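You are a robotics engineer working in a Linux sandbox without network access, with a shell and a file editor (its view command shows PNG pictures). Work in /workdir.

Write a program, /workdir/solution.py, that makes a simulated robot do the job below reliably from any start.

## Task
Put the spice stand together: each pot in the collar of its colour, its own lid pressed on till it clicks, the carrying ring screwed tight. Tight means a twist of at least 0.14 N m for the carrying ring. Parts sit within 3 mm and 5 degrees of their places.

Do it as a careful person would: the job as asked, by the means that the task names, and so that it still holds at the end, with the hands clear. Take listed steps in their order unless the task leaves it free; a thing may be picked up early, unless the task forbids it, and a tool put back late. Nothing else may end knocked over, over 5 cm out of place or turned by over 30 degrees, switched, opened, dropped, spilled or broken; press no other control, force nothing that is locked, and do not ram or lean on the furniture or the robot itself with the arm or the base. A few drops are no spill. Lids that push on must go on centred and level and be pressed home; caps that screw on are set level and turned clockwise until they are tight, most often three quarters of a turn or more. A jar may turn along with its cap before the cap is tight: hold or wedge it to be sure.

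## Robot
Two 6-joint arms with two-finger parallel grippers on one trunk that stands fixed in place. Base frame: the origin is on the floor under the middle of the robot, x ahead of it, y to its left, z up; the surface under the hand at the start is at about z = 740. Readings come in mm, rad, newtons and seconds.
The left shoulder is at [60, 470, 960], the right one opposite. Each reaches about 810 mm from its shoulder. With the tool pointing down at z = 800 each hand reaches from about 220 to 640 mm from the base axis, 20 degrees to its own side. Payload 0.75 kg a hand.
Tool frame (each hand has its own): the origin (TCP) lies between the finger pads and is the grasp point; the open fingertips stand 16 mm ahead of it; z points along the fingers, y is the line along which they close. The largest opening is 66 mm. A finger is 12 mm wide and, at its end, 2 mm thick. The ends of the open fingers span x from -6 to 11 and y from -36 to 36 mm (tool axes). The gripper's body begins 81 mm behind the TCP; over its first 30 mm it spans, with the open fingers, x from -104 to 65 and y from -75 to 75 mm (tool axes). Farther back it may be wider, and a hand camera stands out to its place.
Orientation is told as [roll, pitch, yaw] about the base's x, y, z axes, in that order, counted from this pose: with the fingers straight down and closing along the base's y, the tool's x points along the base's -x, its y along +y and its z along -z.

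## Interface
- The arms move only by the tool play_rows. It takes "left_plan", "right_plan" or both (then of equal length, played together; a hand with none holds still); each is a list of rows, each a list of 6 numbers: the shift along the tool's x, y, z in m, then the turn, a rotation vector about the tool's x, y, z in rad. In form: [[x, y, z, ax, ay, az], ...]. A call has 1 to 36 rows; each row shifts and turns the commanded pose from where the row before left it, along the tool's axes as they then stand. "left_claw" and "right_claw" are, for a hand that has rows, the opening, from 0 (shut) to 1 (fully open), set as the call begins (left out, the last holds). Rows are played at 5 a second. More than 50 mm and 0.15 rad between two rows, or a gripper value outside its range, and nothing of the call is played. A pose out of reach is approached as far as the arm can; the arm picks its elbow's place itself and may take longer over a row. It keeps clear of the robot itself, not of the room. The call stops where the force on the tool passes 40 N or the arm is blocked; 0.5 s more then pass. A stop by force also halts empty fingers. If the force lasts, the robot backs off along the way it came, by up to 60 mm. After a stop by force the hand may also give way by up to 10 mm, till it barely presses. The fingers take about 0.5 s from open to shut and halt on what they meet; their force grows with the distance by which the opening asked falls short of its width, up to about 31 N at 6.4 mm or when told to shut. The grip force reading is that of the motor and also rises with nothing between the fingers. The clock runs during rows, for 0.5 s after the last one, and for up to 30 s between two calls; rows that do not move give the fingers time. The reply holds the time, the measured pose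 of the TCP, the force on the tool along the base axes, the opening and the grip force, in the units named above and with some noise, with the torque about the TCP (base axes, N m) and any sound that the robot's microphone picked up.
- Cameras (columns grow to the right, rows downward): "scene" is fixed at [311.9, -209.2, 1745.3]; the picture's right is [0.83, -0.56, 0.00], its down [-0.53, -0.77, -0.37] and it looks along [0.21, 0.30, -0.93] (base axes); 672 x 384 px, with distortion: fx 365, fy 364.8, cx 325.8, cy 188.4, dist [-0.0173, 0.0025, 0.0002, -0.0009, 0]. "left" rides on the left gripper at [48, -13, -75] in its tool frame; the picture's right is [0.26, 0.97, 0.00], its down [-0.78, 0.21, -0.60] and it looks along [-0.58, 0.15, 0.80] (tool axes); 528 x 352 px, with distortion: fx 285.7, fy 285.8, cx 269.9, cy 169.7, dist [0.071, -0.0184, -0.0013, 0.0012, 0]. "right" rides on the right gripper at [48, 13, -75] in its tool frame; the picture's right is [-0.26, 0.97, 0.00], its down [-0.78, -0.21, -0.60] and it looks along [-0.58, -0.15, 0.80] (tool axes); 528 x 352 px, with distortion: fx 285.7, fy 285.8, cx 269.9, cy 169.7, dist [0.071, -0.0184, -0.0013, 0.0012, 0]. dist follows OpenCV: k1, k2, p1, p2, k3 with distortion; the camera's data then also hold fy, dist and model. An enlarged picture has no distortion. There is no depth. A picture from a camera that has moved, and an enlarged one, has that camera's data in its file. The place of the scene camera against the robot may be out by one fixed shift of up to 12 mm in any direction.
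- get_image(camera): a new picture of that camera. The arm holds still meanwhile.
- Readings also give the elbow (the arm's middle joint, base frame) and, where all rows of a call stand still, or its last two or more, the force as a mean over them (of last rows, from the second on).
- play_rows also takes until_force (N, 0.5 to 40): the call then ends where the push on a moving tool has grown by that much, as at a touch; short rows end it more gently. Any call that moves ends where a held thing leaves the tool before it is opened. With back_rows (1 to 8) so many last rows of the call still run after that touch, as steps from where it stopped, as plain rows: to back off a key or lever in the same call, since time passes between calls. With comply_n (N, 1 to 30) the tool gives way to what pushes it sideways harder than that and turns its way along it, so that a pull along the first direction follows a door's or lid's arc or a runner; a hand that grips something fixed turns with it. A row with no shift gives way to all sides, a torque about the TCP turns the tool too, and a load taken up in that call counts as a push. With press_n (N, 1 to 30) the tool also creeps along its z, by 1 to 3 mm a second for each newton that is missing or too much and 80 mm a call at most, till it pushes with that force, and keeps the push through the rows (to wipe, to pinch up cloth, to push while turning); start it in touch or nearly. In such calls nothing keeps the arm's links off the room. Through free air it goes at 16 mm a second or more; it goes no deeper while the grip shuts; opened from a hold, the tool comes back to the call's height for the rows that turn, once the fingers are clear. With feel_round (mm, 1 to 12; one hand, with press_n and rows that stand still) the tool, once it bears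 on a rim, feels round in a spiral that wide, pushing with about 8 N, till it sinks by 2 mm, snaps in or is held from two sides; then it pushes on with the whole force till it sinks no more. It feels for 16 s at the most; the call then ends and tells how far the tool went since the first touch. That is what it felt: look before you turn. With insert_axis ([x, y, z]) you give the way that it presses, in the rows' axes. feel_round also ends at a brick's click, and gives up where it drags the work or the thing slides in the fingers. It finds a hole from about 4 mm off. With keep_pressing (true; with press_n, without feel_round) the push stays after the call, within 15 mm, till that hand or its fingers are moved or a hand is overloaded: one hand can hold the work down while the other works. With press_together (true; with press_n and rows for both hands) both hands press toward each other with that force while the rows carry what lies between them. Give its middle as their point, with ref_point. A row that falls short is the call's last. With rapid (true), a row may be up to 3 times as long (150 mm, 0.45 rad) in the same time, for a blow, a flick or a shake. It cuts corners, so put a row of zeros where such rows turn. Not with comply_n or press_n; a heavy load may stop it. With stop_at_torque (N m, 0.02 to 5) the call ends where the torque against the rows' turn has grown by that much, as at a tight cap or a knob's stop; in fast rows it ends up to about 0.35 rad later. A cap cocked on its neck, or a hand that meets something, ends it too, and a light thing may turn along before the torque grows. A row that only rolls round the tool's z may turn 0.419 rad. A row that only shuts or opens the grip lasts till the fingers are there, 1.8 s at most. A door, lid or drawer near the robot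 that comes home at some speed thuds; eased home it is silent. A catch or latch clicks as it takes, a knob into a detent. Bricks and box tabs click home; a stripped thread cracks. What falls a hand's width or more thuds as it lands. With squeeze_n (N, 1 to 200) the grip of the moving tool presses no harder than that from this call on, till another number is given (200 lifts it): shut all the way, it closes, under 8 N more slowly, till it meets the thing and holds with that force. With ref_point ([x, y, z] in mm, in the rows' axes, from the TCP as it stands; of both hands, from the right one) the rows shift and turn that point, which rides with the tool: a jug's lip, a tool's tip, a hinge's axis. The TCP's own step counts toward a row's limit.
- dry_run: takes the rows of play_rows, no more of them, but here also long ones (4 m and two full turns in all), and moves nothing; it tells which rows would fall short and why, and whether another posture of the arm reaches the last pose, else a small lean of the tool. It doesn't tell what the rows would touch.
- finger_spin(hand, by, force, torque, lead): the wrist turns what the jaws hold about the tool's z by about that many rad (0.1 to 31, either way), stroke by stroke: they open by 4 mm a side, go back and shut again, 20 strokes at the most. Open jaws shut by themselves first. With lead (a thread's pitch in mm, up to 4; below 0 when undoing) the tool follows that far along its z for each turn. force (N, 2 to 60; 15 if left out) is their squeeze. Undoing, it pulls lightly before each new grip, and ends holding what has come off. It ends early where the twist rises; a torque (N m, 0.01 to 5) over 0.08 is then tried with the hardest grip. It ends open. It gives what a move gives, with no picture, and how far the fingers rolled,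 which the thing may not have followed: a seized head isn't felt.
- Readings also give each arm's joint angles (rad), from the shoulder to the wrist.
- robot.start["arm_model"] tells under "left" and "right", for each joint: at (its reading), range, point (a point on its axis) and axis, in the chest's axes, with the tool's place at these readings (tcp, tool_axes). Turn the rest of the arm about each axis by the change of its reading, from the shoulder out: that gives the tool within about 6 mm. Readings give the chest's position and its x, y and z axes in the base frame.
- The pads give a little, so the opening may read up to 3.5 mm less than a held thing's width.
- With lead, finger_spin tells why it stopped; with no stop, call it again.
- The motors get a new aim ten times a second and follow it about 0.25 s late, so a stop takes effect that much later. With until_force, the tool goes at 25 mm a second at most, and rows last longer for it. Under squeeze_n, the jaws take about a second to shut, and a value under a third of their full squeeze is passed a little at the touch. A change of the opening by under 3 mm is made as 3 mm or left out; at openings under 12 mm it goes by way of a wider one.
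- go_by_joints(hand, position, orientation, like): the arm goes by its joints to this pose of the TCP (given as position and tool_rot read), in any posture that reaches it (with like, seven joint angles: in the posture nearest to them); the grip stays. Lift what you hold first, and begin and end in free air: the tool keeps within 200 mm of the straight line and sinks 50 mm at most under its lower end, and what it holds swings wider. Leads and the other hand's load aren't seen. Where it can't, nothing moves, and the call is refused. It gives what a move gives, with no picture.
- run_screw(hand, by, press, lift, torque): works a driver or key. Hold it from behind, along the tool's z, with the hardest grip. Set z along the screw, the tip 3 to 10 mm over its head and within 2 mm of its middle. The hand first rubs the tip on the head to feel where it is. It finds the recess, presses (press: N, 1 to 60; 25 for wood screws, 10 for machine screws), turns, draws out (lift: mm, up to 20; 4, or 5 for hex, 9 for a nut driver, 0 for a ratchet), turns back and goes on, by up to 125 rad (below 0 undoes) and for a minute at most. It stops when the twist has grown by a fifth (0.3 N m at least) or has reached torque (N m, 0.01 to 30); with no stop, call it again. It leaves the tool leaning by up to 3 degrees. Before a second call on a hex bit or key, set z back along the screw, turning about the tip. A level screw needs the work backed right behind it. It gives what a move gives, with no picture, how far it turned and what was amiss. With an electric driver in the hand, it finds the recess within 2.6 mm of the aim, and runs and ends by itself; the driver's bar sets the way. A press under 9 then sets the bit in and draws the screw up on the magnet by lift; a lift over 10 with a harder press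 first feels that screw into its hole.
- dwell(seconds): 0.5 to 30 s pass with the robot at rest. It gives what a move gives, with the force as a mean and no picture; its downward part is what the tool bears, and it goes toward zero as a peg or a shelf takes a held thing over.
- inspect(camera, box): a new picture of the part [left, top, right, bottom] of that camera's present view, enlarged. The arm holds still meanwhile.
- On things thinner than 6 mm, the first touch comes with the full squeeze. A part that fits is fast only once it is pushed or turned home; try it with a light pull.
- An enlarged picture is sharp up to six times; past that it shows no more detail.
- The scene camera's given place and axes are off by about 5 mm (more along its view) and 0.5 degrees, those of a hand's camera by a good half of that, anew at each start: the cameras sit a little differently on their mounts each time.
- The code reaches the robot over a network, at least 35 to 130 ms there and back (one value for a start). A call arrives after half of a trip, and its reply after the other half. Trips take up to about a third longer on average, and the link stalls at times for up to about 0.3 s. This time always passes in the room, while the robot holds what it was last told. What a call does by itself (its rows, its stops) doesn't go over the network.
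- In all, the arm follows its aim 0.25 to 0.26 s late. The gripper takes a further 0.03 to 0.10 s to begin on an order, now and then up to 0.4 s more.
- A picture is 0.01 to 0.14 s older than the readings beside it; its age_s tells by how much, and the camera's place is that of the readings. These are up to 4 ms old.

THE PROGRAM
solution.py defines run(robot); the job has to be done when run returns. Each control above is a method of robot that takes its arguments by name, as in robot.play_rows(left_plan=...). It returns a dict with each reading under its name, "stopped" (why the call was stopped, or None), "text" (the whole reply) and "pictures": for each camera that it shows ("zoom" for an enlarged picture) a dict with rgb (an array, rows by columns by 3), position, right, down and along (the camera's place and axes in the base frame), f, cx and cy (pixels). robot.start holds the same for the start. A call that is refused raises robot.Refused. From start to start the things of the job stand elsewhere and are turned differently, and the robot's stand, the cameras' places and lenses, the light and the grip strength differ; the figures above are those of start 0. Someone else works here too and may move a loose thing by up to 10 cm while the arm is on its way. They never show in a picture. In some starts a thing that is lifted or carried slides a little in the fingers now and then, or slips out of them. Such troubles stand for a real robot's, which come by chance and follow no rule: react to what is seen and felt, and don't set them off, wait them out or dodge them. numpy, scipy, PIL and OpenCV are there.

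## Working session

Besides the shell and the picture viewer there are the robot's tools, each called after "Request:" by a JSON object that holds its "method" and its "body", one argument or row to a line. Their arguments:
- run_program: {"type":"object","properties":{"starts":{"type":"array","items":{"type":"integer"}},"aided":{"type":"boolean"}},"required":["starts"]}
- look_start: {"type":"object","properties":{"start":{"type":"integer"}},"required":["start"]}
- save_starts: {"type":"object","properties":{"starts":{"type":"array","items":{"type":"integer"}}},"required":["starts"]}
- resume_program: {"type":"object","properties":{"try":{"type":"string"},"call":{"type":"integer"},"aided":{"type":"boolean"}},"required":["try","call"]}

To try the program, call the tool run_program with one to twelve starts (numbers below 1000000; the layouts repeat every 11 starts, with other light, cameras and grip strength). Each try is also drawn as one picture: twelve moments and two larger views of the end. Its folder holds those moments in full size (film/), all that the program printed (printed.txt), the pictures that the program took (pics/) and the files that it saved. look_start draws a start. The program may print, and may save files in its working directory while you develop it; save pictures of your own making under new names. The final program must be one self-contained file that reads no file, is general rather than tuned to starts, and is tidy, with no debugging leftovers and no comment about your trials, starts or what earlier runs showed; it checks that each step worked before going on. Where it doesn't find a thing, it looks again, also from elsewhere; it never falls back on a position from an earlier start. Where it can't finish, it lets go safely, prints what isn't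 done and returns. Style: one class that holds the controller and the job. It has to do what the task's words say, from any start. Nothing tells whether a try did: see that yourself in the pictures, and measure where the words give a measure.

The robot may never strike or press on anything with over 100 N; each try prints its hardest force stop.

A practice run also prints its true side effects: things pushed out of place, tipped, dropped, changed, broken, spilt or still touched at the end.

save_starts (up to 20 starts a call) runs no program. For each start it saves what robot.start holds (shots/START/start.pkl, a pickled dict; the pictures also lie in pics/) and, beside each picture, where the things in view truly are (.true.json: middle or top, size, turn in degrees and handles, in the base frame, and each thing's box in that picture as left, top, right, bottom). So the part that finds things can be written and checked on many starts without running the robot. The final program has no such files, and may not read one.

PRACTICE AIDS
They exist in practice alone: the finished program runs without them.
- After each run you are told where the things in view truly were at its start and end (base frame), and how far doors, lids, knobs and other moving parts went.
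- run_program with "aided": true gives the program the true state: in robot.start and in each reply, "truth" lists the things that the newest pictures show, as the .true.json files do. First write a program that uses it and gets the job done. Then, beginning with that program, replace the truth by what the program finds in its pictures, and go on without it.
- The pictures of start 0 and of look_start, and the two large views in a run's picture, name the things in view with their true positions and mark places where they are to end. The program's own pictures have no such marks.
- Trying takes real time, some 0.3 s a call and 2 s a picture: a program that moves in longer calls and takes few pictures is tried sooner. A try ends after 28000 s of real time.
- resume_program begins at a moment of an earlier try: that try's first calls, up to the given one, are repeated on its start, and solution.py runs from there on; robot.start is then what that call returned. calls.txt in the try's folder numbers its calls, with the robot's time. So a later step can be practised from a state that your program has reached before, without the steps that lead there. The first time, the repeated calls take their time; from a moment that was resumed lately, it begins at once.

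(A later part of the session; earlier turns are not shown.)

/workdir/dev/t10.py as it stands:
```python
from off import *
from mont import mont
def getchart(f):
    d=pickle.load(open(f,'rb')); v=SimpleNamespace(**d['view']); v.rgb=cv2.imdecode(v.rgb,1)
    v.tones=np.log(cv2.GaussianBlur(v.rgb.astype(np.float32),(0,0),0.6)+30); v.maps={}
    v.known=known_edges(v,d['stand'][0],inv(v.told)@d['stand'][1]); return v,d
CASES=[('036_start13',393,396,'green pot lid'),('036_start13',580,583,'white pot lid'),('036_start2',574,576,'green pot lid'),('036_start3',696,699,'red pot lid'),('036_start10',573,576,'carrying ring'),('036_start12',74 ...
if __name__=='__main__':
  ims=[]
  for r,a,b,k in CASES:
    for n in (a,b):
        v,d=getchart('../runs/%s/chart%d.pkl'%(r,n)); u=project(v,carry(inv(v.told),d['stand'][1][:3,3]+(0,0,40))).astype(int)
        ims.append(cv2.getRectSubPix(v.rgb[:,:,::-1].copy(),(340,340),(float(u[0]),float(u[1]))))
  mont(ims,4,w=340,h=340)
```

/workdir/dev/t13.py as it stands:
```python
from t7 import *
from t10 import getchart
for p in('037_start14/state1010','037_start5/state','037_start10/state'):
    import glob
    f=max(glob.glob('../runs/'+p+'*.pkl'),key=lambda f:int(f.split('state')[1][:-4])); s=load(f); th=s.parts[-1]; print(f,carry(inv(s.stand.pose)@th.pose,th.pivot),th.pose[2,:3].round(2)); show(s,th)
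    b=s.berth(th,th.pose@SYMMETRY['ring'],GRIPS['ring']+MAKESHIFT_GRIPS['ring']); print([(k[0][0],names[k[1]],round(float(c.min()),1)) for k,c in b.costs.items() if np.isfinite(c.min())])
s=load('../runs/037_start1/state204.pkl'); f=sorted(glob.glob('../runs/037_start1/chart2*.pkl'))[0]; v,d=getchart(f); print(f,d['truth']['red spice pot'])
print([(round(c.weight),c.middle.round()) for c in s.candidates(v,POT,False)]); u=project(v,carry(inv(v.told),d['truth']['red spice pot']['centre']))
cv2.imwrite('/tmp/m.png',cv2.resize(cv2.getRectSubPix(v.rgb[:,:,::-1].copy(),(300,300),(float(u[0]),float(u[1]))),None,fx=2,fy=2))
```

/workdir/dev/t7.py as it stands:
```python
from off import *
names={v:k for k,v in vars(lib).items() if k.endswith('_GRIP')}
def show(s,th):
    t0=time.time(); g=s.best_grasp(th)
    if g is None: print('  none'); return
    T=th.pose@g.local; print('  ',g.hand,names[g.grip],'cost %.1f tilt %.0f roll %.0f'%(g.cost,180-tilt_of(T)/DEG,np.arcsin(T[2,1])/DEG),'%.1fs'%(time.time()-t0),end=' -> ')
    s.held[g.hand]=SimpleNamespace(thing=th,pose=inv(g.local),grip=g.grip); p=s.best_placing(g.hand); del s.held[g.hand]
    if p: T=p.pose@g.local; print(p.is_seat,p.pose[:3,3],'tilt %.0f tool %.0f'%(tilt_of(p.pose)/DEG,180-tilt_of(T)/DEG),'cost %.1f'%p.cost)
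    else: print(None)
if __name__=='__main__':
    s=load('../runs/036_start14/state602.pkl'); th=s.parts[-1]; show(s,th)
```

View /tmp/m.png

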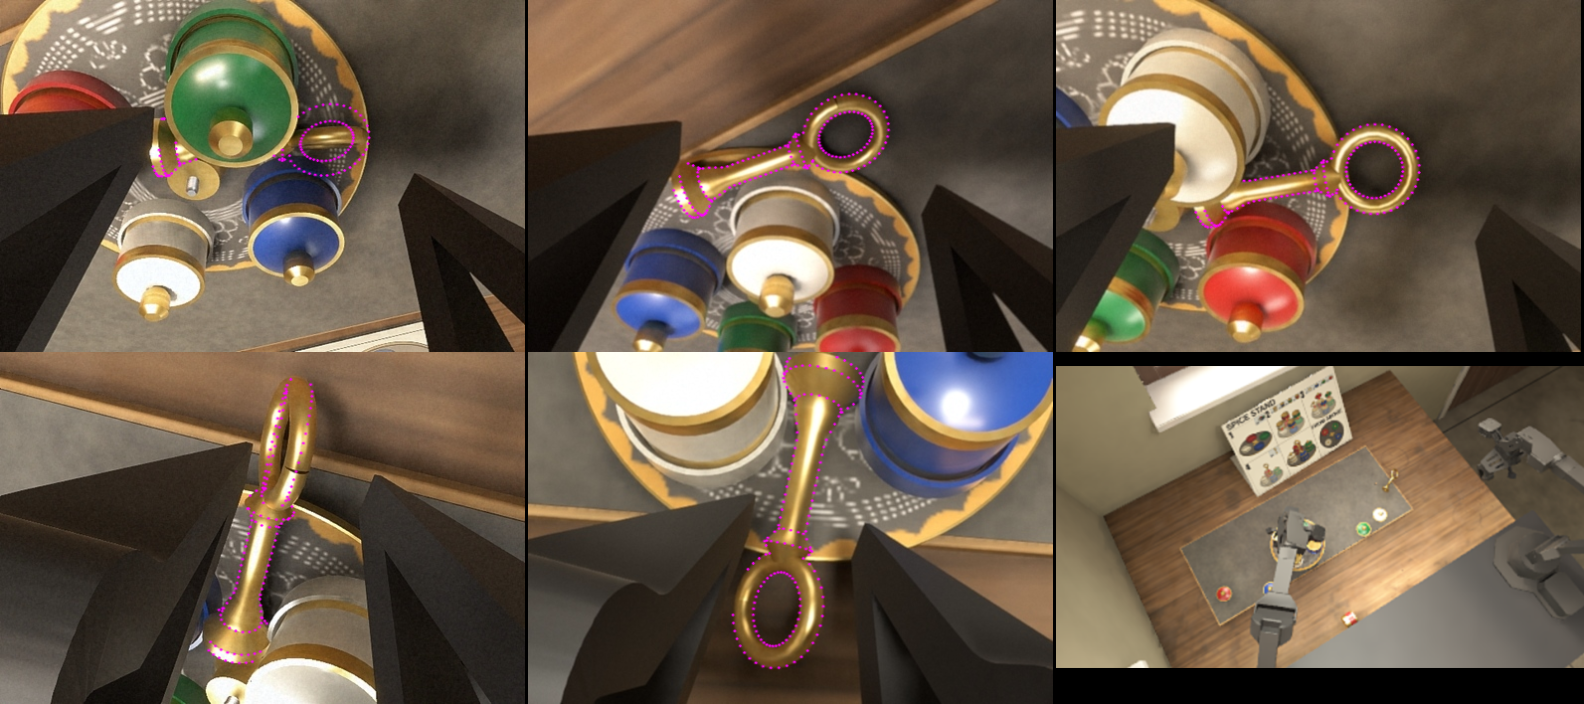

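```bash
cd /workdir/dev; sed -i 's/state1010/state/' t13.py; python3 t13.py
```

```text
../runs/037_start14/state1088.pkl [-10.3  41.3  22.5] [-0.8 -0.6 -0. ]
   left TOP_GRIP cost 51.7 tilt 8 roll -1 0.6s -> False [319.2 -43.6 761.5] tilt 95 tool 10 cost 1.0
[('l', 'TOP_GRIP', 1.7), ('l', 'FOOT_GRIP', 5.2), ('r', 'FOOT_GRIP', 9.2)]
../runs/037_start5/state726.pkl [-70.4  60.8  11.4] [ 0.1  1.  -0.2]
   left LEANING_LOOP_GRIP cost 52.3 tilt 10 roll 10 0.6s -> False [340.9  48.8 753.2] tilt 94 tool 0 cost 0.7
[('l', 'LEANING_LOOP_GRIP', 2.3), ('l', 'TOP_GRIP', 3.5), ('l', 'FOOT_GRIP', 3.6), ('r', 'FOOT_GRIP', 4.8)]
../runs/037_start10/state704.pkl [ 1.4 74.4 15.5] [-0.4  0.9 -0.1]
   left TOP_GRIP cost 50.5 tilt 6 roll -4 0.6s -> False [297.2 -42.9 760.9] tilt 95 tool 10 cost 1.0
[('l', 'TOP_GRIP', 0.5)]
../runs/037_start1/chart217.pkl {'name': 'red spice pot', 'centre': [196.0, 98.0, 764.0], 'size': [48.0, 48.0, 38.0], 'yaw': 2.0, 'tilt': 90, 'foot_top_z': [730.0, 797.0]}
[(148, array([471., 401., 780.])), (121, array([425., -97., 779.])), (172, array([603., 242., 774.])), (134, array([416., 266., 768.])), (214, array([596., -82., 768.])), (74, array([ 439., -173.,  785.])), (87, array([ 444., -180.,  753.]))]
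```

```bash
cd /workdir; wc -l src/*.py; cat src/build.sh; ls
```

```text
  179 src/a_geom.py
  395 src/b_vision.py
  470 src/c_ctrl.py
  312 src/d_plan.py
  176 src/e_seat.py
  244 src/f_job.py
    4 src/z_run.py
 1780 total
#!/bin/sh
# usage: src/build.sh [experiment]  -> solution.py
cd /workdir
if [ -n "$1" ]; then cat src/[a-y]_*.py dev/xbase.py dev/$1.py > solution.py; else cat src/[a-z]_*.py > solution.py; fi
cat src/[a-y]_*.py dev/xbase.py > dev/lib.py
python3 -c "import ast;ast.parse(open('solution.py').read())"
dev
joints.txt
pics
runs
shots
solution.py
src
src_bak1
start0
tt.py
```

```bash
cd /workdir; cat src/a_geom.py src/b_vision.py
```

```text
"""Puts the spice stand together: pots into their collars, lids pressed on, carrying ring screwed tight.

Things are found by fitting their outlines to camera pictures. Every fit also feeds a Kalman filter
that learns how far the arms and cameras truly lie from their readings. Lengths are in mm, angles in rad.
"""
from collections import namedtuple
from contextlib import suppress
from functools import lru_cache
from itertools import product
from types import SimpleNamespace

import cv2
import numpy as np
from numpy.lib.stride_tricks import sliding_window_view
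from numpy.linalg import inv, norm
from scipy.ndimage import gaussian_filter1d
from scipy.optimize import linear_sum_assignment
from scipy.spatial.distance import cdist

DEG = np.pi / 180
UP = np.array([0.0, 0.0, 1.0])
ORIGIN = np.zeros(3)


# ---------------------------------------------------------------- rigid motions

def unit(v):
    return v / np.maximum(norm(v, axis=-1, keepdims=True), 1e-12)


def wrap(angle):
    return (angle + np.pi) % (2 * np.pi) - np.pi


def shift(x=0.0, y=0.0, z=0.0):
    pose = np.eye(4)
    pose[:3, 3] = x, y, z
    return pose


def turn(x=0.0, y=0.0, z=0.0):
    """The pose that turns by the rotation vector (x, y, z)."""
    pose = np.eye(4)
    pose[:3, :3] = cv2.Rodrigues(np.array([x, y, z], float))[0]
    return pose


def rotation_vector(pose):
    m = pose[:3, :3]
    axis = np.array([m[2, 1] - m[1, 2], m[0, 2] - m[2, 0], m[1, 0] - m[0, 1]]) / 2
    sine, cosine = norm(axis), (np.trace(m) - 1) / 2
    if cosine < -0.99:
        return cv2.Rodrigues(np.ascontiguousarray(m))[0].ravel()
    return axis * np.arctan2(sine, cosine) / max(sine, 1e-12)


def carry(pose, points):
    """Takes points out of a pose's frame; a stack of poses gives a stack of point lists."""
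    return np.asarray(points, float) @ pose[..., :3, :3].swapaxes(-1, -2) + (pose[:, None] if pose.ndim > 2 else pose)[..., :3, 3]


def spins(count):
    """Turns about z that divide the circle evenly."""
    return np.array([turn(z=2 * np.pi * k / count) for k in range(count)])


def nudge(pose, step, pivot=ORIGIN):
    """Shifts a pose by step[:3] and turns it by step[3:] about its own point `pivot`."""
    at = carry(pose, pivot)
    return shift(*(at + step[:3])) @ turn(*step[3:]) @ shift(*-at) @ pose


def difference(goal, pose, pivot=ORIGIN):
    """The step with which nudge() takes `pose` to `goal`."""
    return np.r_[carry(goal, pivot) - carry(pose, pivot), rotation_vector(goal @ inv(pose))]


def tilt_of(pose):
    return np.arccos(np.clip(pose[..., 2, 2], -1, 1))


def levelled(pose, pivot=ORIGIN):
    """The nearest pose whose z axis points straight up."""
    return nudge(pose, np.r_[ORIGIN, unit(np.cross(pose[:3, 2], UP)) * tilt_of(pose)], pivot)


def heading(vector):
    return np.arctan2(vector[..., 1], vector[..., 0])


# ---------------------------------------------------------------- the arms

HANDS = ("left", "right")
SHOULDER = {"left": np.array([60.0, 470.0, 960.0]), "right": np.array([60.0, -470.0, 960.0])}
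JOINT_SIGN = {"left": np.array([-1, 1, 1, -1, 1, -1.0]), "right": np.ones(6)}
UPPER_ARM, FOREARM, WRIST_TO_TCP, ELBOW_CRANK = 305.94, 300.0, 200.0, 0.1974
JOINT_LOW = np.array([-2.6, -0.42, 0.5, -2.3, 0.14, -2.98])
JOINT_HIGH = np.array([2.6, 1.21, 2.7, 2.3, 2.1, 2.98])
JOINT_STIFFNESS = np.array([60, 200, 200, 35, 40, 10.0])
FINGERS_DOWN = np.diag([-1.0, 1.0, -1.0, 1.0])
PLATE_FRONT, PLATE_TOP = 195.0, 855.0
FULL_OPENING, FINGERTIP = 66.0, np.array([2.5, 0.0, 16.0])


def nearer_hand(point):
    return "left" if point[1] > 0 else "right"


def joint_frames(hand, q):
    """The frame after each joint; the last one is the tool's."""
    links = (shift(*SHOULDER[hand]) @ turn(z=q[0]), turn(y=q[1] + ELBOW_CRANK),
             shift(z=UPPER_ARM) @ turn(y=q[2] - ELBOW_CRANK), turn(z=q[3]),
             shift(z=FOREARM) @ turn(y=q[4]), shift(z=WRIST_TO_TCP) @ turn(z=q[5]))
    frames = [links[0]]
    for link in links[1:]:
        frames.append(frames[-1] @ link)
    return frames


def forward(hand, q):
    return joint_frames(hand, q)[-1]


def jacobian(hand, q, point):
    """How a point that rides on the hand shifts and turns with each joint."""
    frames = joint_frames(hand, q)
    axes = np.array([frame[:3, k] for frame, k in zip(frames, (2, 1, 1, 2, 1, 2))])
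    levers = point - np.array([frame[:3, 3] for frame in frames])
    return np.vstack([np.cross(axes, levers).T, axes.T])


def inverse(hand, tool):
    """Joint angles with the elbow up and the wrist bent down, for one pose or a stack; NaN where out of reach."""
    wrist = tool[..., :3, 3] - WRIST_TO_TCP * tool[..., :3, 2] - SHOULDER[hand]
    cosine = (np.square(wrist).sum(axis=-1) - UPPER_ARM ** 2 - FOREARM ** 2) / (2 * UPPER_ARM * FOREARM)
    bend = np.arccos(np.where(np.abs(cosine) <= 1, cosine, np.nan))
    lean = np.arctan2(norm(wrist[..., :2], axis=-1), wrist[..., 2])
    lean = lean - np.arctan2(FOREARM * np.sin(bend), UPPER_ARM + FOREARM * cosine)
    out, c, s = unit(wrist * (1, 1, 0)), np.cos(lean + bend)[..., None], np.sin(lean + bend)[..., None]
    m = np.stack([c * out - s * UP, np.cross(UP, out), s * out + c * UP], axis=-2) @ tool[..., :3, :3]
    return np.stack([heading(wrist), lean - ELBOW_CRANK, bend + ELBOW_CRANK, heading(m[..., 2]), tilt_of(m),
                     np.arctan2(m[..., 2, 1], -m[..., 2, 0])], axis=-1)


def gaze(hand, point, distance, tilt, swing=0.0, roll=0.0):
    """The tool pose from which the hand's camera sees a point just past the fingertips."""
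    facing = turn(z=heading(point - SHOULDER[hand]) + swing) @ turn(y=-tilt) @ FINGERS_DOWN @ turn(z=roll)
    return shift(*point) @ facing @ shift(0.4 * distance - 48, 0, 75 - 0.92 * distance)


def pose_from_reading(position, rpy):
    return shift(*position) @ turn(z=rpy[2]) @ turn(y=rpy[1]) @ turn(x=rpy[0]) @ FINGERS_DOWN


def rpy_of(tool):
    m = tool @ FINGERS_DOWN
    return [float(np.arctan2(m[2, 1], m[2, 2])), float(-np.arcsin(m[2, 0])), float(heading(m[:3, 0]))]


def finger_corners(opening):
    """The corners of both fingers in the tool frame."""
    half = opening / 2
    one = [(x, half + y, z) for z, xs, ys in ((16, (-2.4, 7.3), (0, 2.8)), (-14, (-13, 13.5), (2.9, 16)),
                                              (-58, (-31, 31), (4, 30))) for x in xs for y in ys]
    return [np.array(one) * (1, side, 1) for side in (1, -1)]


@lru_cache
def hand_points(opening):
    """Points on the outside of a hand in the tool frame; the first eight are the fingertips' corners."""
    tip, middle, root = np.concatenate([corners.reshape(3, 4, 3) for corners in finger_corners(opening)], axis=1)
    fingers = [a + (b - a) * k for a, b in ((tip, middle), (middle, root)) for k in (0, 0.33, 0.67)] + [root]
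    rail = product((-25, 25), range(-75, 76, 25), [-81])
    camera = product((42, 66), (-25, 0, 25), [-70])
    housing = product((-104, -65), (-45, -15, 15, 45), (-81, -135))
    wrist = product((-40, 40), (-45, 45), (-135, -175, -215))
    return np.vstack(fingers + [list(rail), list(camera), list(housing), list(wrist)])


# ---------------------------------------------------------------- outlines of the parts

def lathe(profile, smooth=(), bands=(), at=(0, 0)):
    """A turned part from its (radius, height) profile; `smooth` lists the corners that show no edge."""
    segments = list(zip(profile[:-1], profile[1:]))
    rims = [corner for i, corner in enumerate(profile) if corner[0] > 0 and i not in smooth] + list(bands)
    return SimpleNamespace(faces=[(at, a, b) for a, b in segments], circles=[(at, r, z) for r, z in rims],
                           walls=[(at, a, b) for a, b in segments if b[1] > a[1]], lines=[], torus=None)


def circle(radius, z, count=12, at=(0, 0)):
    angles = np.arange(count) * 2 * np.pi / count
    return np.column_stack([at[0] + radius * np.cos(angles), at[1] + radius * np.sin(angles), np.full(count, z)])


def part(name, pieces, height, hull, **more):
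    fields = {key: sum((getattr(piece, key) for piece in pieces), []) for key in ("faces", "circles", "walls", "lines")}
    middle = np.array([0, 0, height / 2])
    return SimpleNamespace(**{"torus": None, "paints": [], **fields, **more}, name=name, height=height, middle=middle, hull=hull,
                           size=norm(hull - middle, axis=1).max())


def loaded(stand, parts):
    """The stand's shape with turned parts on it; `parts` holds their shapes and places."""
    pieces = [stand]
    for shape, (x, y, z) in parts:
        faces, walls = ([((x, y), (r1, z1 + z), (r2, z2 + z)) for _, (r1, z1), (r2, z2) in segments]
                        for segments in (shape.faces, shape.walls))
        pieces.append(SimpleNamespace(faces=faces, walls=walls, lines=[],
                                      circles=[((x, y), r, height + z) for _, r, height in shape.circles]))
    return part(stand.name, pieces, stand.height, stand.hull)


COLOURS = ("red", "green", "blue", "white")
COLLARS = [56 * np.array([np.cos(a), np.sin(a)]) for a in np.array([135, 45, -45, -135]) * DEG]
COLLAR_FLOOR, COLLAR_TOP, BOSS_TOP, LID_SEAT = 8.0, 19.8, 22.0, 32.0
POT = part("pot", [lathe([(0, 0), (24, 0), (24, 37.8), (22, 37.8), (22, 3), (0, 3)], (4,),
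                         [(24.05, 14.6), (24.05, 32.8)])],
           38, np.vstack([circle(24, 0), circle(24, 38)]), paints=[(circle(24.2, 26, 36), circle(1, 0, 36))])
LID = part("lid", [lathe([(0, 0), (18.4, 0), (20.1, 3.8), (20.1, 5.8), (24.5, 5.8), (24.5, 7.9), (21.85, 7.9), (17, 11),
                          (10, 12.8), (4.9, 13.8), (7.4, 16.8), (7.4, 25.9), (4, 29), (0, 29)], (2, 3, 7, 8, 9, 10))],
           29, np.vstack([circle(18.4, 0), circle(24.5, 7), circle(4.5, 29, 6)]), paints=[(circle(16, 11.5, 36), UP)])
RING = part("ring", [lathe([(0, 0.01), (4, 0), (12.9, 0), (12.9, 4.1), (7.7, 10.2), (4.5, 21.5), (4.5, 52.4), (8, 57.3),
                            (4.7, 62)], (5, 8))],
            98, np.vstack([circle(13, 0), circle(13, 4)] + [carry(shift(z=78.4) @ turn(x=90 * DEG), circle(19.5, side))
                                                            for side in (4, -4)]), torus=(78.4, 15.9, 3.55))
STAND = part("stand", [lathe([(0, 2.2), (90.6, 2.2), (91, 7.9), (0, 7.9)]),
                       lathe([(15.7, 7.9), (13.1, 13), (13.1, 21.8), (2.8, 21.8), (2.8, 32), (0, 32)], (1,))]
             + [lathe([(27.6, 7.9), (27.6, COLLAR_TOP), (25.55, COLLAR_TOP), (25.55, 7.95), (0, 7.95)], at=at)
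                for at in COLLARS],
             32, np.vstack([circle(91, 0, 24), circle(84, COLLAR_TOP, 24), [(0, 0, 32)]]),
             paints=[(np.vstack([circle(21, COLLAR_FLOOR, at=at), circle(26.6, COLLAR_TOP, at=at)]), UP) for at in COLLARS])


def finger_shape(opening):
    """The three edges of each finger that the hand's own camera sees against the room."""
    y = opening / 2 - 0.1
    edges = (((-1.4, y, 16), (6.3, y, 16)), ((-2.9, y + 0.15, 14.5), (-13, y + 2.95, -14)),
             ((7.5, y + 3.2, 15), (11.3, y + 11.5, -4)))
    lines = [np.array(edge) * (1, side, 1) for edge in edges for side in (1, -1)]
    return SimpleNamespace(faces=[], circles=[], walls=[], lines=lines, torus=None, middle=ORIGIN)


def loop_core(shape, count):
    """Points along the middle of the ring's loop, and the loop's direction at each."""
    z, radius, _ = shape.torus
    out = carry(turn(x=90 * DEG), circle(1, 0, count))
    return z * UP + radius * out, np.cross(out, (0, 1, 0))


def self_hidden(shape, points, eye):
    """Which points of a shape its own faces hide from the eye (all in the shape's frame)."""
    if not shape.faces:
        return np.zeros(len(points), bool)
    cx, cy, r1, z1, r2, z2 = np.array([(*at, *a, *b) for at, a, b in shape.faces], float).T[:, :, None]
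    dx, dy, dz = unit(eye - points).T
    x, y, z = points[:, 0] - cx, points[:, 1] - cy, points[:, 2]
    with np.errstate(all="ignore"):
        t = (z1 - z) / dz
        radius = np.hypot(x + t * dx, y + t * dy)
        hit = (z1 == z2) & (t > 0.5) & (radius > np.minimum(r1, r2)) & (radius < np.maximum(r1, r2))
        slope = (r2 - r1) / (z2 - z1)
        radius = r1 + slope * (z - z1)
        a, b = dx * dx + dy * dy - (slope * dz) ** 2, x * dx + y * dy - radius * slope * dz
        root = np.sqrt(b * b - a * (x * x + y * y - radius * radius))
        for t in ((root - b) / a, (-root - b) / a):
            hit |= (t > 0.5) & (z + t * dz > np.minimum(z1, z2)) & (z + t * dz < np.maximum(z1, z2))
    if shape.torus:
        beads, rays = loop_core(shape, 36)[0][:, None] - points, unit(eye - points)
        ahead = (beads * rays).sum(axis=2)
        hit = np.vstack([hit, (ahead > 0) & (norm(beads - ahead[..., None] * rays, axis=2) < 0.9 * shape.torus[2])])
    return hit.any(axis=0)


def outline(shape, eye, gap):
    """Points about `gap` apart on the edges and silhouettes that show from the eye, and their tangents."""
    points, tangents, lines = [], [], list(shape.lines)
    for at, radius, z in shape.circles:
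        count = max(8, int(2 * np.pi * radius / gap))
        points.append(circle(radius, z, count, at))
        tangents.append(np.cross(UP, circle(1, 0, count)))
    for at, (r1, z1), (r2, z2) in shape.walls:
        cosine = (r1 + (r2 - r1) / (z2 - z1) * (eye[2] - z1)) / max(norm(eye[:2] - at), 1e-6)
        for side in (1, -1) if abs(cosine) < 1 else ():
            out = turn(z=heading(eye[:2] - at) + side * np.arccos(cosine))[:3, 0]
            lines.append(((*at, z1) + (r1 + 0.05) * out, (*at, z2) + (r2 + 0.05) * out))
    for a, b in lines:
        count = max(2, int(norm(b - a) / gap))
        points.append(a + (np.arange(count)[:, None] + 0.5) / count * (b - a))
        tangents.append(np.tile(unit(b - a), (count, 1)))
    if shape.torus:
        core, along = loop_core(shape, int(2 * np.pi * shape.torus[1] / gap))
        points += [core + side * shape.torus[2] * unit(np.cross(along, eye - core)) for side in (1, -1)]
        tangents += [along, along]
    points, tangents = np.vstack(points), np.vstack(tangents)
    shown = ~self_hidden(shape, points, eye)
    return points[shown], tangents[shown]


# ---------------------------------------------------------------- fitting outlines to pictures
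# `seen` is always a shape's pose in the frame of the view's camera.

DIRECTIONS = 12
CHART_GRAIN = 0.75
LEVEL = 3.5 * DEG
FREE = (30, 30, 30, 0.1, 0.1, 0.1)


def make_view(camera, picture):
    """A picture with its camera's told pose.

    `covers` (convex hulls) and `screen` (a shape) may hide a thing; `known` marks edges that belong to something else.
    """
    rgb = picture["rgb"]
    f, cx, cy = picture["f"], picture["cx"], picture["cy"]
    u, _, v = np.linalg.svd(np.column_stack([picture["right"], picture["down"], picture["along"]]))
    told = shift(*picture["position"])
    told[:3, :3] = u @ v
    tones = np.log(cv2.GaussianBlur(rgb.astype(np.float32), (0, 0), 0.6) + 30)
    return SimpleNamespace(camera=camera, told=told, f=f, centre=np.array([cx, cy]), rgb=rgb, tones=tones,
                           size=np.array(rgb.shape[1::-1]), covers=[], screen=None, known=None, maps={})


def project(view, points):
    return view.f * points[..., :2] / np.maximum(points[..., 2:], 1.0) + view.centre


def sample(image, pixels):
    x, y = (np.atleast_2d(pixels[..., k]).astype(np.float32) for k in (0, 1))
    return cv2.remap(image, x, y, cv2.INTER_LINEAR, borderMode=cv2.BORDER_REPLICATE)


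def in_plain_sight(view, points):
    """Which points (camera frame) lie inside the picture and behind none of the view's covers."""
    pixels = project(view, points)
    clear = (pixels > 4).all(axis=1) & (pixels < view.size - 5).all(axis=1) & (points[:, 2] > 10)
    for corners, distance in view.covers:
        hull = cv2.convexHull(project(view, corners).astype(np.float32))[:, 0]
        sides = unit(np.roll(hull, -1, axis=0) - hull)
        depth = (pixels[:, None, 1] - hull[:, 1]) * sides[:, 0] - (pixels[:, None, 0] - hull[:, 0]) * sides[:, 1]
        clear &= (depth.min(axis=1) < -1.5 * view.f / norm(corners.mean(axis=0))) | (norm(points, axis=1) < distance)
    if view.screen:
        shape, to_shape = view.screen
        clear &= ~self_hidden(shape, carry(to_shape, points), to_shape[:3, 3])
    return clear


def visible_outline(view, shape, seen, gap):
    points, tangents = outline(shape, inv(seen)[:3, 3], gap)
    clear = in_plain_sight(view, carry(seen, points))
    return points[clear], tangents[clear]


def edges_in_picture(view, seen, points, tangents):
    """Pixels of outline points and the unit normals of the outline there."""
    pixels = project(view, carry(seen, points))
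    along = unit(project(view, carry(seen, points + 0.1 * tangents)) - pixels)
    return pixels, np.column_stack([-along[:, 1], along[:, 0]])


def direction_bins(normals):
    return np.rint(np.arctan2(normals[:, 1], normals[:, 0]) / np.pi * DIRECTIONS).astype(int) % DIRECTIONS


def known_edges(view, shape, seen):
    """For each edge direction a mask of where this shape has such an edge in the picture."""
    pixels, normals = edges_in_picture(view, seen, *visible_outline(view, shape, seen, 0.5))
    masks = np.zeros((DIRECTIONS, *view.size[::-1]), np.uint8)
    for side in (-1, 0, 1):
        masks[(direction_bins(normals) + side) % DIRECTIONS, *np.rint(pixels).astype(int).T[::-1]] = 1
    width = 2 * max(round(view.f / seen[2, 3]), 1) + 1
    return np.array([cv2.dilate(mask, cv2.getStructuringElement(cv2.MORPH_ELLIPSE, (width, width))) for mask in masks])


def edge_maps(view, scale):
    """For each edge direction a map, from 0 to 1, of where the rescaled picture has such an edge."""
    if scale not in view.maps:
        tones = cv2.resize(view.tones, None, fx=scale, fy=scale,
                           interpolation=cv2.INTER_AREA if scale < 1 else cv2.INTER_LINEAR)
        gx, gy = (cv2.Sobel(tones, cv2.CV_32F, dx, 1 - dx, scale=1 / 8) for dx in (1, 0))
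        xx, xy, yy = (gx * gx).sum(axis=2), (gx * gy).sum(axis=2), (gy * gy).sum(axis=2)
        energy, maps = xx + yy, []
        for angle in np.arange(DIRECTIONS) * np.pi / DIRECTIONS:
            c, s = float(np.cos(angle)), float(np.sin(angle))
            agreement = (c * c * xx + 2 * c * s * xy + s * s * yy) / (energy + 1e-9)
            maps.append(cv2.GaussianBlur(agreement ** 4 * energy / (energy + 0.05 ** 2), (0, 0), 0.7))
        if view.known is not None:
            masks = [cv2.resize(mask.astype(np.float32), energy.shape[::-1], interpolation=cv2.INTER_AREA) for mask in view.known]
            maps = [np.minimum(edges, 1 - 0.8 * np.minimum(1.5 * mask, 1)) for edges, mask in zip(maps, masks)]
        view.maps[scale] = np.array(maps)
    return view.maps[scale]


def slide(view, shape, guesses, reach, grain):
    """Slides each guess up to `reach` mm across the picture in steps of `grain` mm.

    Returns the matches as (merit, pose), best first.
    """
    scale = round(max(carry(guesses[0], shape.middle)[2], 50) / view.f / grain, 2)
    span = int(reach / grain)
    maps, pad = edge_maps(view, scale), 2 * span + 1
    windows = sliding_window_view(np.pad(maps, ((0, 0), (pad, pad), (pad, pad))), (pad, pad), (1, 2))
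    matches, eye = [], None
    for seen in guesses:
        if eye is None or norm(unit(inv(seen)[:3, 3]) - eye) > 0.12:
            eye = unit(inv(seen)[:3, 3])
            points, tangents = visible_outline(view, shape, seen, shape.size / 11)
        if len(points) < 20:
            continue
        pixels, normals = edges_in_picture(view, seen, points, tangents)
        x, y = np.rint(((pixels + 0.5) * scale - 0.5).clip(0, np.array(maps.shape[:0:-1]))).astype(int).T + pad - span
        scores = windows[direction_bins(normals), y, x].mean(axis=0)
        row, column = np.unravel_index(scores.argmax(), scores.shape)
        middle = carry(seen, shape.middle)
        pixel = project(view, middle) + np.array([column - span, row - span]) / scale
        ray = unit(np.r_[(pixel - view.centre) / view.f, 1])
        matches.append(((scores.max() - 0.15) * len(points) ** 0.5, turn(*np.cross(unit(middle), ray)) @ seen))
    return sorted(matches, key=lambda match: -match[0])


def nearest_edges(view, pixels, normals, width):
    """Distance along each normal to the likeliest edge within about `width` pixels, and its strength."""
    steps = np.arange(-2.5 * width - 2, 2.5 * width + 2.01, 0.5)
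    grid = pixels[:, None] + steps[None, :, None] * normals[:, None]
    along = normals[:, None, ::-1] * (1, -1)
    profile = sum(sample(view.tones, grid + k * along) for k in (-1.5, 0, 1.5)) / 3
    slope = 2 * norm(gaussian_filter1d(profile, 1.2, axis=1, order=1), axis=2)
    peaks = np.zeros(slope.shape, bool)
    peaks[:, 1:-1] = (slope[:, 1:-1] >= slope[:, :-2]) & (slope[:, 1:-1] > slope[:, 2:])
    best = (peaks * slope / (slope + 0.08) * np.exp(-steps ** 2 / (2 * width ** 2))).argmax(axis=1)
    best, rows = best.clip(1, len(steps) - 2), np.arange(len(pixels))
    before, at, after = (slope[rows, best + k] for k in (-1, 0, 1))
    distance = steps[best] + 0.25 * np.clip((before - after) / np.minimum(before - 2 * at + after, -1e-9), -1, 1)
    return distance, peaks[rows, best] * at ** 2 / (at ** 2 + 0.06 ** 2)


def refine(view, shape, seen, doubt=FREE, widths=(3, 2, 2, 1.5, 1, 1, 1), gap=2.0):
    """Pulls the outline onto the picture's edges.

    The fit's score is the share of the outline that lies on an edge; its evidence also grows with that length.
    Known edges count neither for it nor against it.
    """
    start, prior = seen, np.diag(np.power(doubt, -2.0))
    for index, width in enumerate(widths):
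        if index % 3 == 0:
            points, tangents = visible_outline(view, shape, seen, gap)
        if len(points) < 25:
            return SimpleNamespace(seen=seen, score=0.0, evidence=0.0)
        pixels, normals = edges_in_picture(view, seen, points, tangents)
        distance, strength = nearest_edges(view, pixels, normals, width)
        placed = carry(seen, points)
        slopes = np.column_stack([normals, -(normals * placed[:, :2]).sum(axis=1) / placed[:, 2]]) * view.f / placed[:, 2:]
        slopes = np.hstack([slopes, np.cross(placed - carry(seen, shape.middle), slopes)])
        step, pull = np.zeros(6), prior @ difference(start, seen, shape.middle)
        for _ in range(4):
            weights = strength / (1 + ((distance - slopes @ step) / (0.5 * width)) ** 2)
            information = slopes.T @ (slopes * weights[:, None])
            step = np.linalg.solve(information + prior, slopes.T @ (weights * distance) + pull)
        seen = nudge(seen, step, shape.middle)
    hits = strength * np.exp(-(distance - slopes @ step) ** 2 / 2)
    alike = (np.abs(normals @ normals.T) > 0.9) & (np.abs(((pixels[:, None] - pixels) * normals).sum(axis=2)) < 1.5)
    crowding = (alike * np.maximum(1 - cdist(pixels, pixels) / (gap * view.f / placed[:, 2]), 0)).sum(axis=1)
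    fresh = np.ones(len(hits), bool)
    if view.known is not None:
        x, y = np.rint(pixels).astype(int).clip(0, view.size - 1).T
        fresh = view.known[direction_bins(normals), y, x] == 0
    return SimpleNamespace(seen=seen, score=hits[fresh].sum() / max(fresh.sum(), 25), information=information / 6,
                           evidence=gap * np.sum(fresh * (hits - 0.3) / crowding))


def search(view, shape, guesses, reach, depth, grain=1.0, doubt=FREE, keep=36):
    """Fits from the first guess and the likeliest others, tried `reach` mm across and `depth` mm along the line of sight."""
    matches = []
    for seen in guesses:
        ray = unit(carry(seen, shape.middle))
        stride = max(2.0, grain * norm(carry(seen, shape.middle)) / shape.size)
        steps = np.arange(-round(depth / stride), round(depth / stride) + 1) * stride
        matches += slide(view, shape, [shift(*ray * step) @ seen for step in steps], reach, grain)[:2]
    starts = [guesses[0]] + [seen for _, seen in sorted(matches, key=lambda match: -match[0])[:keep]]
    return [refine(view, shape, seen, doubt, gap=shape.size / 20) for seen in starts]


def strongest(fits, camera):
    """The fit with the most evidence, or None; one that stands level gets the benefit of the doubt."""
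    return max(fits, key=lambda fit: fit.evidence * (1.15 if tilt_of(camera @ fit.seen) < LEVEL else 1), default=None)


def tipped(shape, seen, angle):
    """The pose, and the pose tipped by an angle in eight directions across its own axis."""
    axes = carry(seen, circle(angle, 0, 8)) - seen[:3, 3] if angle else []
    return [seen] + [nudge(seen, np.r_[ORIGIN, axis], shape.middle) for axis in axes]


@lru_cache
def every_attitude(step, spin_count):
    """Turns that point the z axis every way, about `step` degrees apart, each with so many spins over half a turn."""
    count = round(4 * np.pi / (step * DEG) ** 2)
    return np.array([turn(z=2.4 * k) @ turn(x=np.arccos(1 - (2 * k + 1) / count)) @ turn(z=np.pi * spin / spin_count)
                     for k in range(count) for spin in range(spin_count)])


def hunt(view, shape, middle, reach):
    """Fits of a shape that lies any way round within `reach` of a point, from coarse to fine."""
    screen, view.screen = view.screen, None
    turns = every_attitude(12, 4) if shape.torus else every_attitude(10, 1)
    fits = search(view, shape, shift(*middle) @ turns @ shift(*-shape.middle), reach, reach, 1.5)
    view.screen = screen
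    for count in (6, 2):
        leaders = sorted(fits, key=lambda fit: -fit.evidence)[:count]
        fits = sum((search(view, shape, tipped(shape, fit.seen, 5 * DEG), 6, 18, keep=4) for fit in leaders), [])
    return fits


def fit_fingers(view, seen, opening):
    """Finds the hand's own fingers, which tell where the camera truly sits on the hand."""
    shape, maps = finger_shape(opening), edge_maps(view, 0.5)
    points, tangents = visible_outline(view, shape, seen, 1.5)
    bins = direction_bins(edges_in_picture(view, seen, points, tangents)[1])
    moves = np.array(list(product(np.arange(-10, 10.1, 0.5), np.arange(-10, 10.1, 0.5), np.arange(-21, 21.1, 1.5))))
    pixels = np.rint(project(view, carry(seen, points) + moves[:, None]) * 0.5).astype(int)
    x, y = pixels.clip(0, np.array(maps.shape[:0:-1]) - 1).transpose(2, 0, 1)
    best = moves[maps[bins, y, x].mean(axis=1).argmax()]
    return refine(view, shape, shift(*best) @ seen, (30, 30, 30, 0.002, 0.002, 0.002), (4, 3, 3, 2, 2, 1.5, 1.5), 1.0)


def chart_of(views, camera, area):
    """Pieces together views taken from one camera pose into a top view of the area that holds these points."""
    pose = shift(*camera[:3, 3]) @ FINGERS_DOWN
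    chart = SimpleNamespace(f=(camera[2, 3] - area[0, 2]) / CHART_GRAIN, centre=np.zeros(2))
    pixels = project(chart, carry(inv(pose), area))
    chart.centre = 80 - pixels.min(axis=0)
    size = tuple(np.ptp(pixels, axis=0).astype(int) + 160)
    canvas = np.zeros((*size[::-1], 3), np.uint8)
    for view in views:
        lenses = [np.array([[v.f, 0, v.centre[0]], [0, v.f, v.centre[1]], [0, 0, 1]]) for v in (chart, view)]
        warp = lenses[0] @ (inv(pose) @ camera)[:3, :3] @ inv(lenses[1])
        cv2.warpPerspective(view.rgb, warp, size, canvas, borderMode=cv2.BORDER_TRANSPARENT)
    return make_view(None, dict(zip(("right", "down", "along", "position"), pose[:3].T), rgb=canvas, f=chart.f,
                                cx=chart.centre[0], cy=chart.centre[1]))


def scan(chart, shape, attitudes, spots, count, depth=1.5):
    """Fits of a shape that rests in one of these attitudes, at the `count` likeliest places round the spots."""
    rests = [shift(*-carry(attitude, shape.middle)[:2], -carry(attitude, shape.hull)[:, 2].min()) @ attitude
             for attitude in attitudes]
    to_camera, peaks, fits = inv(chart.told), [], []
    guesses = [to_camera @ shift(*spot) @ rest for rest in rests for spot in spots]
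    for _, seen in slide(chart, shape, guesses, chart.pitch / 2 + 2, 1.5) if guesses else ():
        if len(peaks) < count and all(norm(carry(seen, shape.middle) - carry(peak, shape.middle)) > 20 for peak in peaks):
            peaks.append(seen)
    for seen in peaks:
        guesses = tipped(shape, seen, 10 * DEG) + [to_camera @ levelled(chart.told @ seen, shape.middle)]
        fits.append(strongest(search(chart, shape, guesses, 12, 0, 1.5, (30, 30, depth, 0.1, 0.1, 0.1)), chart.told))
    return fits


def tints(view, shape, seen):
    """For each painted patch of a shape its weighted hue, and the weight: how well the patch shows."""
    eye, rows = inv(seen)[:3, 3], []
    for points, normals in shape.paints:
        placed, facing = carry(seen, points), (normals * unit(eye - points)).sum(axis=1) - 0.15
        shown = (facing > 0) & ~self_hidden(shape, points, eye) & in_plain_sight(view, placed)
        tones = sample(view.tones, project(view, placed))[0][shown]
        hue = np.median(tones - tones.mean(axis=1, keepdims=True), axis=0) if shown.any() else ORIGIN
        rows.append(np.r_[hue, 1] * facing[shown].sum())
    return np.reshape(rows, (-1, 4))


def colours_of(patches, choices, white=(0, 0, 0, 1)):
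    """Shares the colours out among patches with these summed tints, judged against the tint of something white."""
    hues = patches[:, :3] / np.maximum(patches[:, 3:], 1e-6) - np.divide(white[:3], white[3])
    purity = np.column_stack([hues - np.maximum(np.roll(hues, 1, axis=1), np.roll(hues, 2, axis=1)), np.full(len(hues), 0.16)])
    purity = (purity - purity.max(axis=1, keepdims=True)) * np.minimum(patches[:, 3:], 2)
    order = linear_sum_assignment(purity[:, [COLOURS.index(colour) for colour in choices]], maximize=True)[1]
    return [choices[k] for k in order]
```

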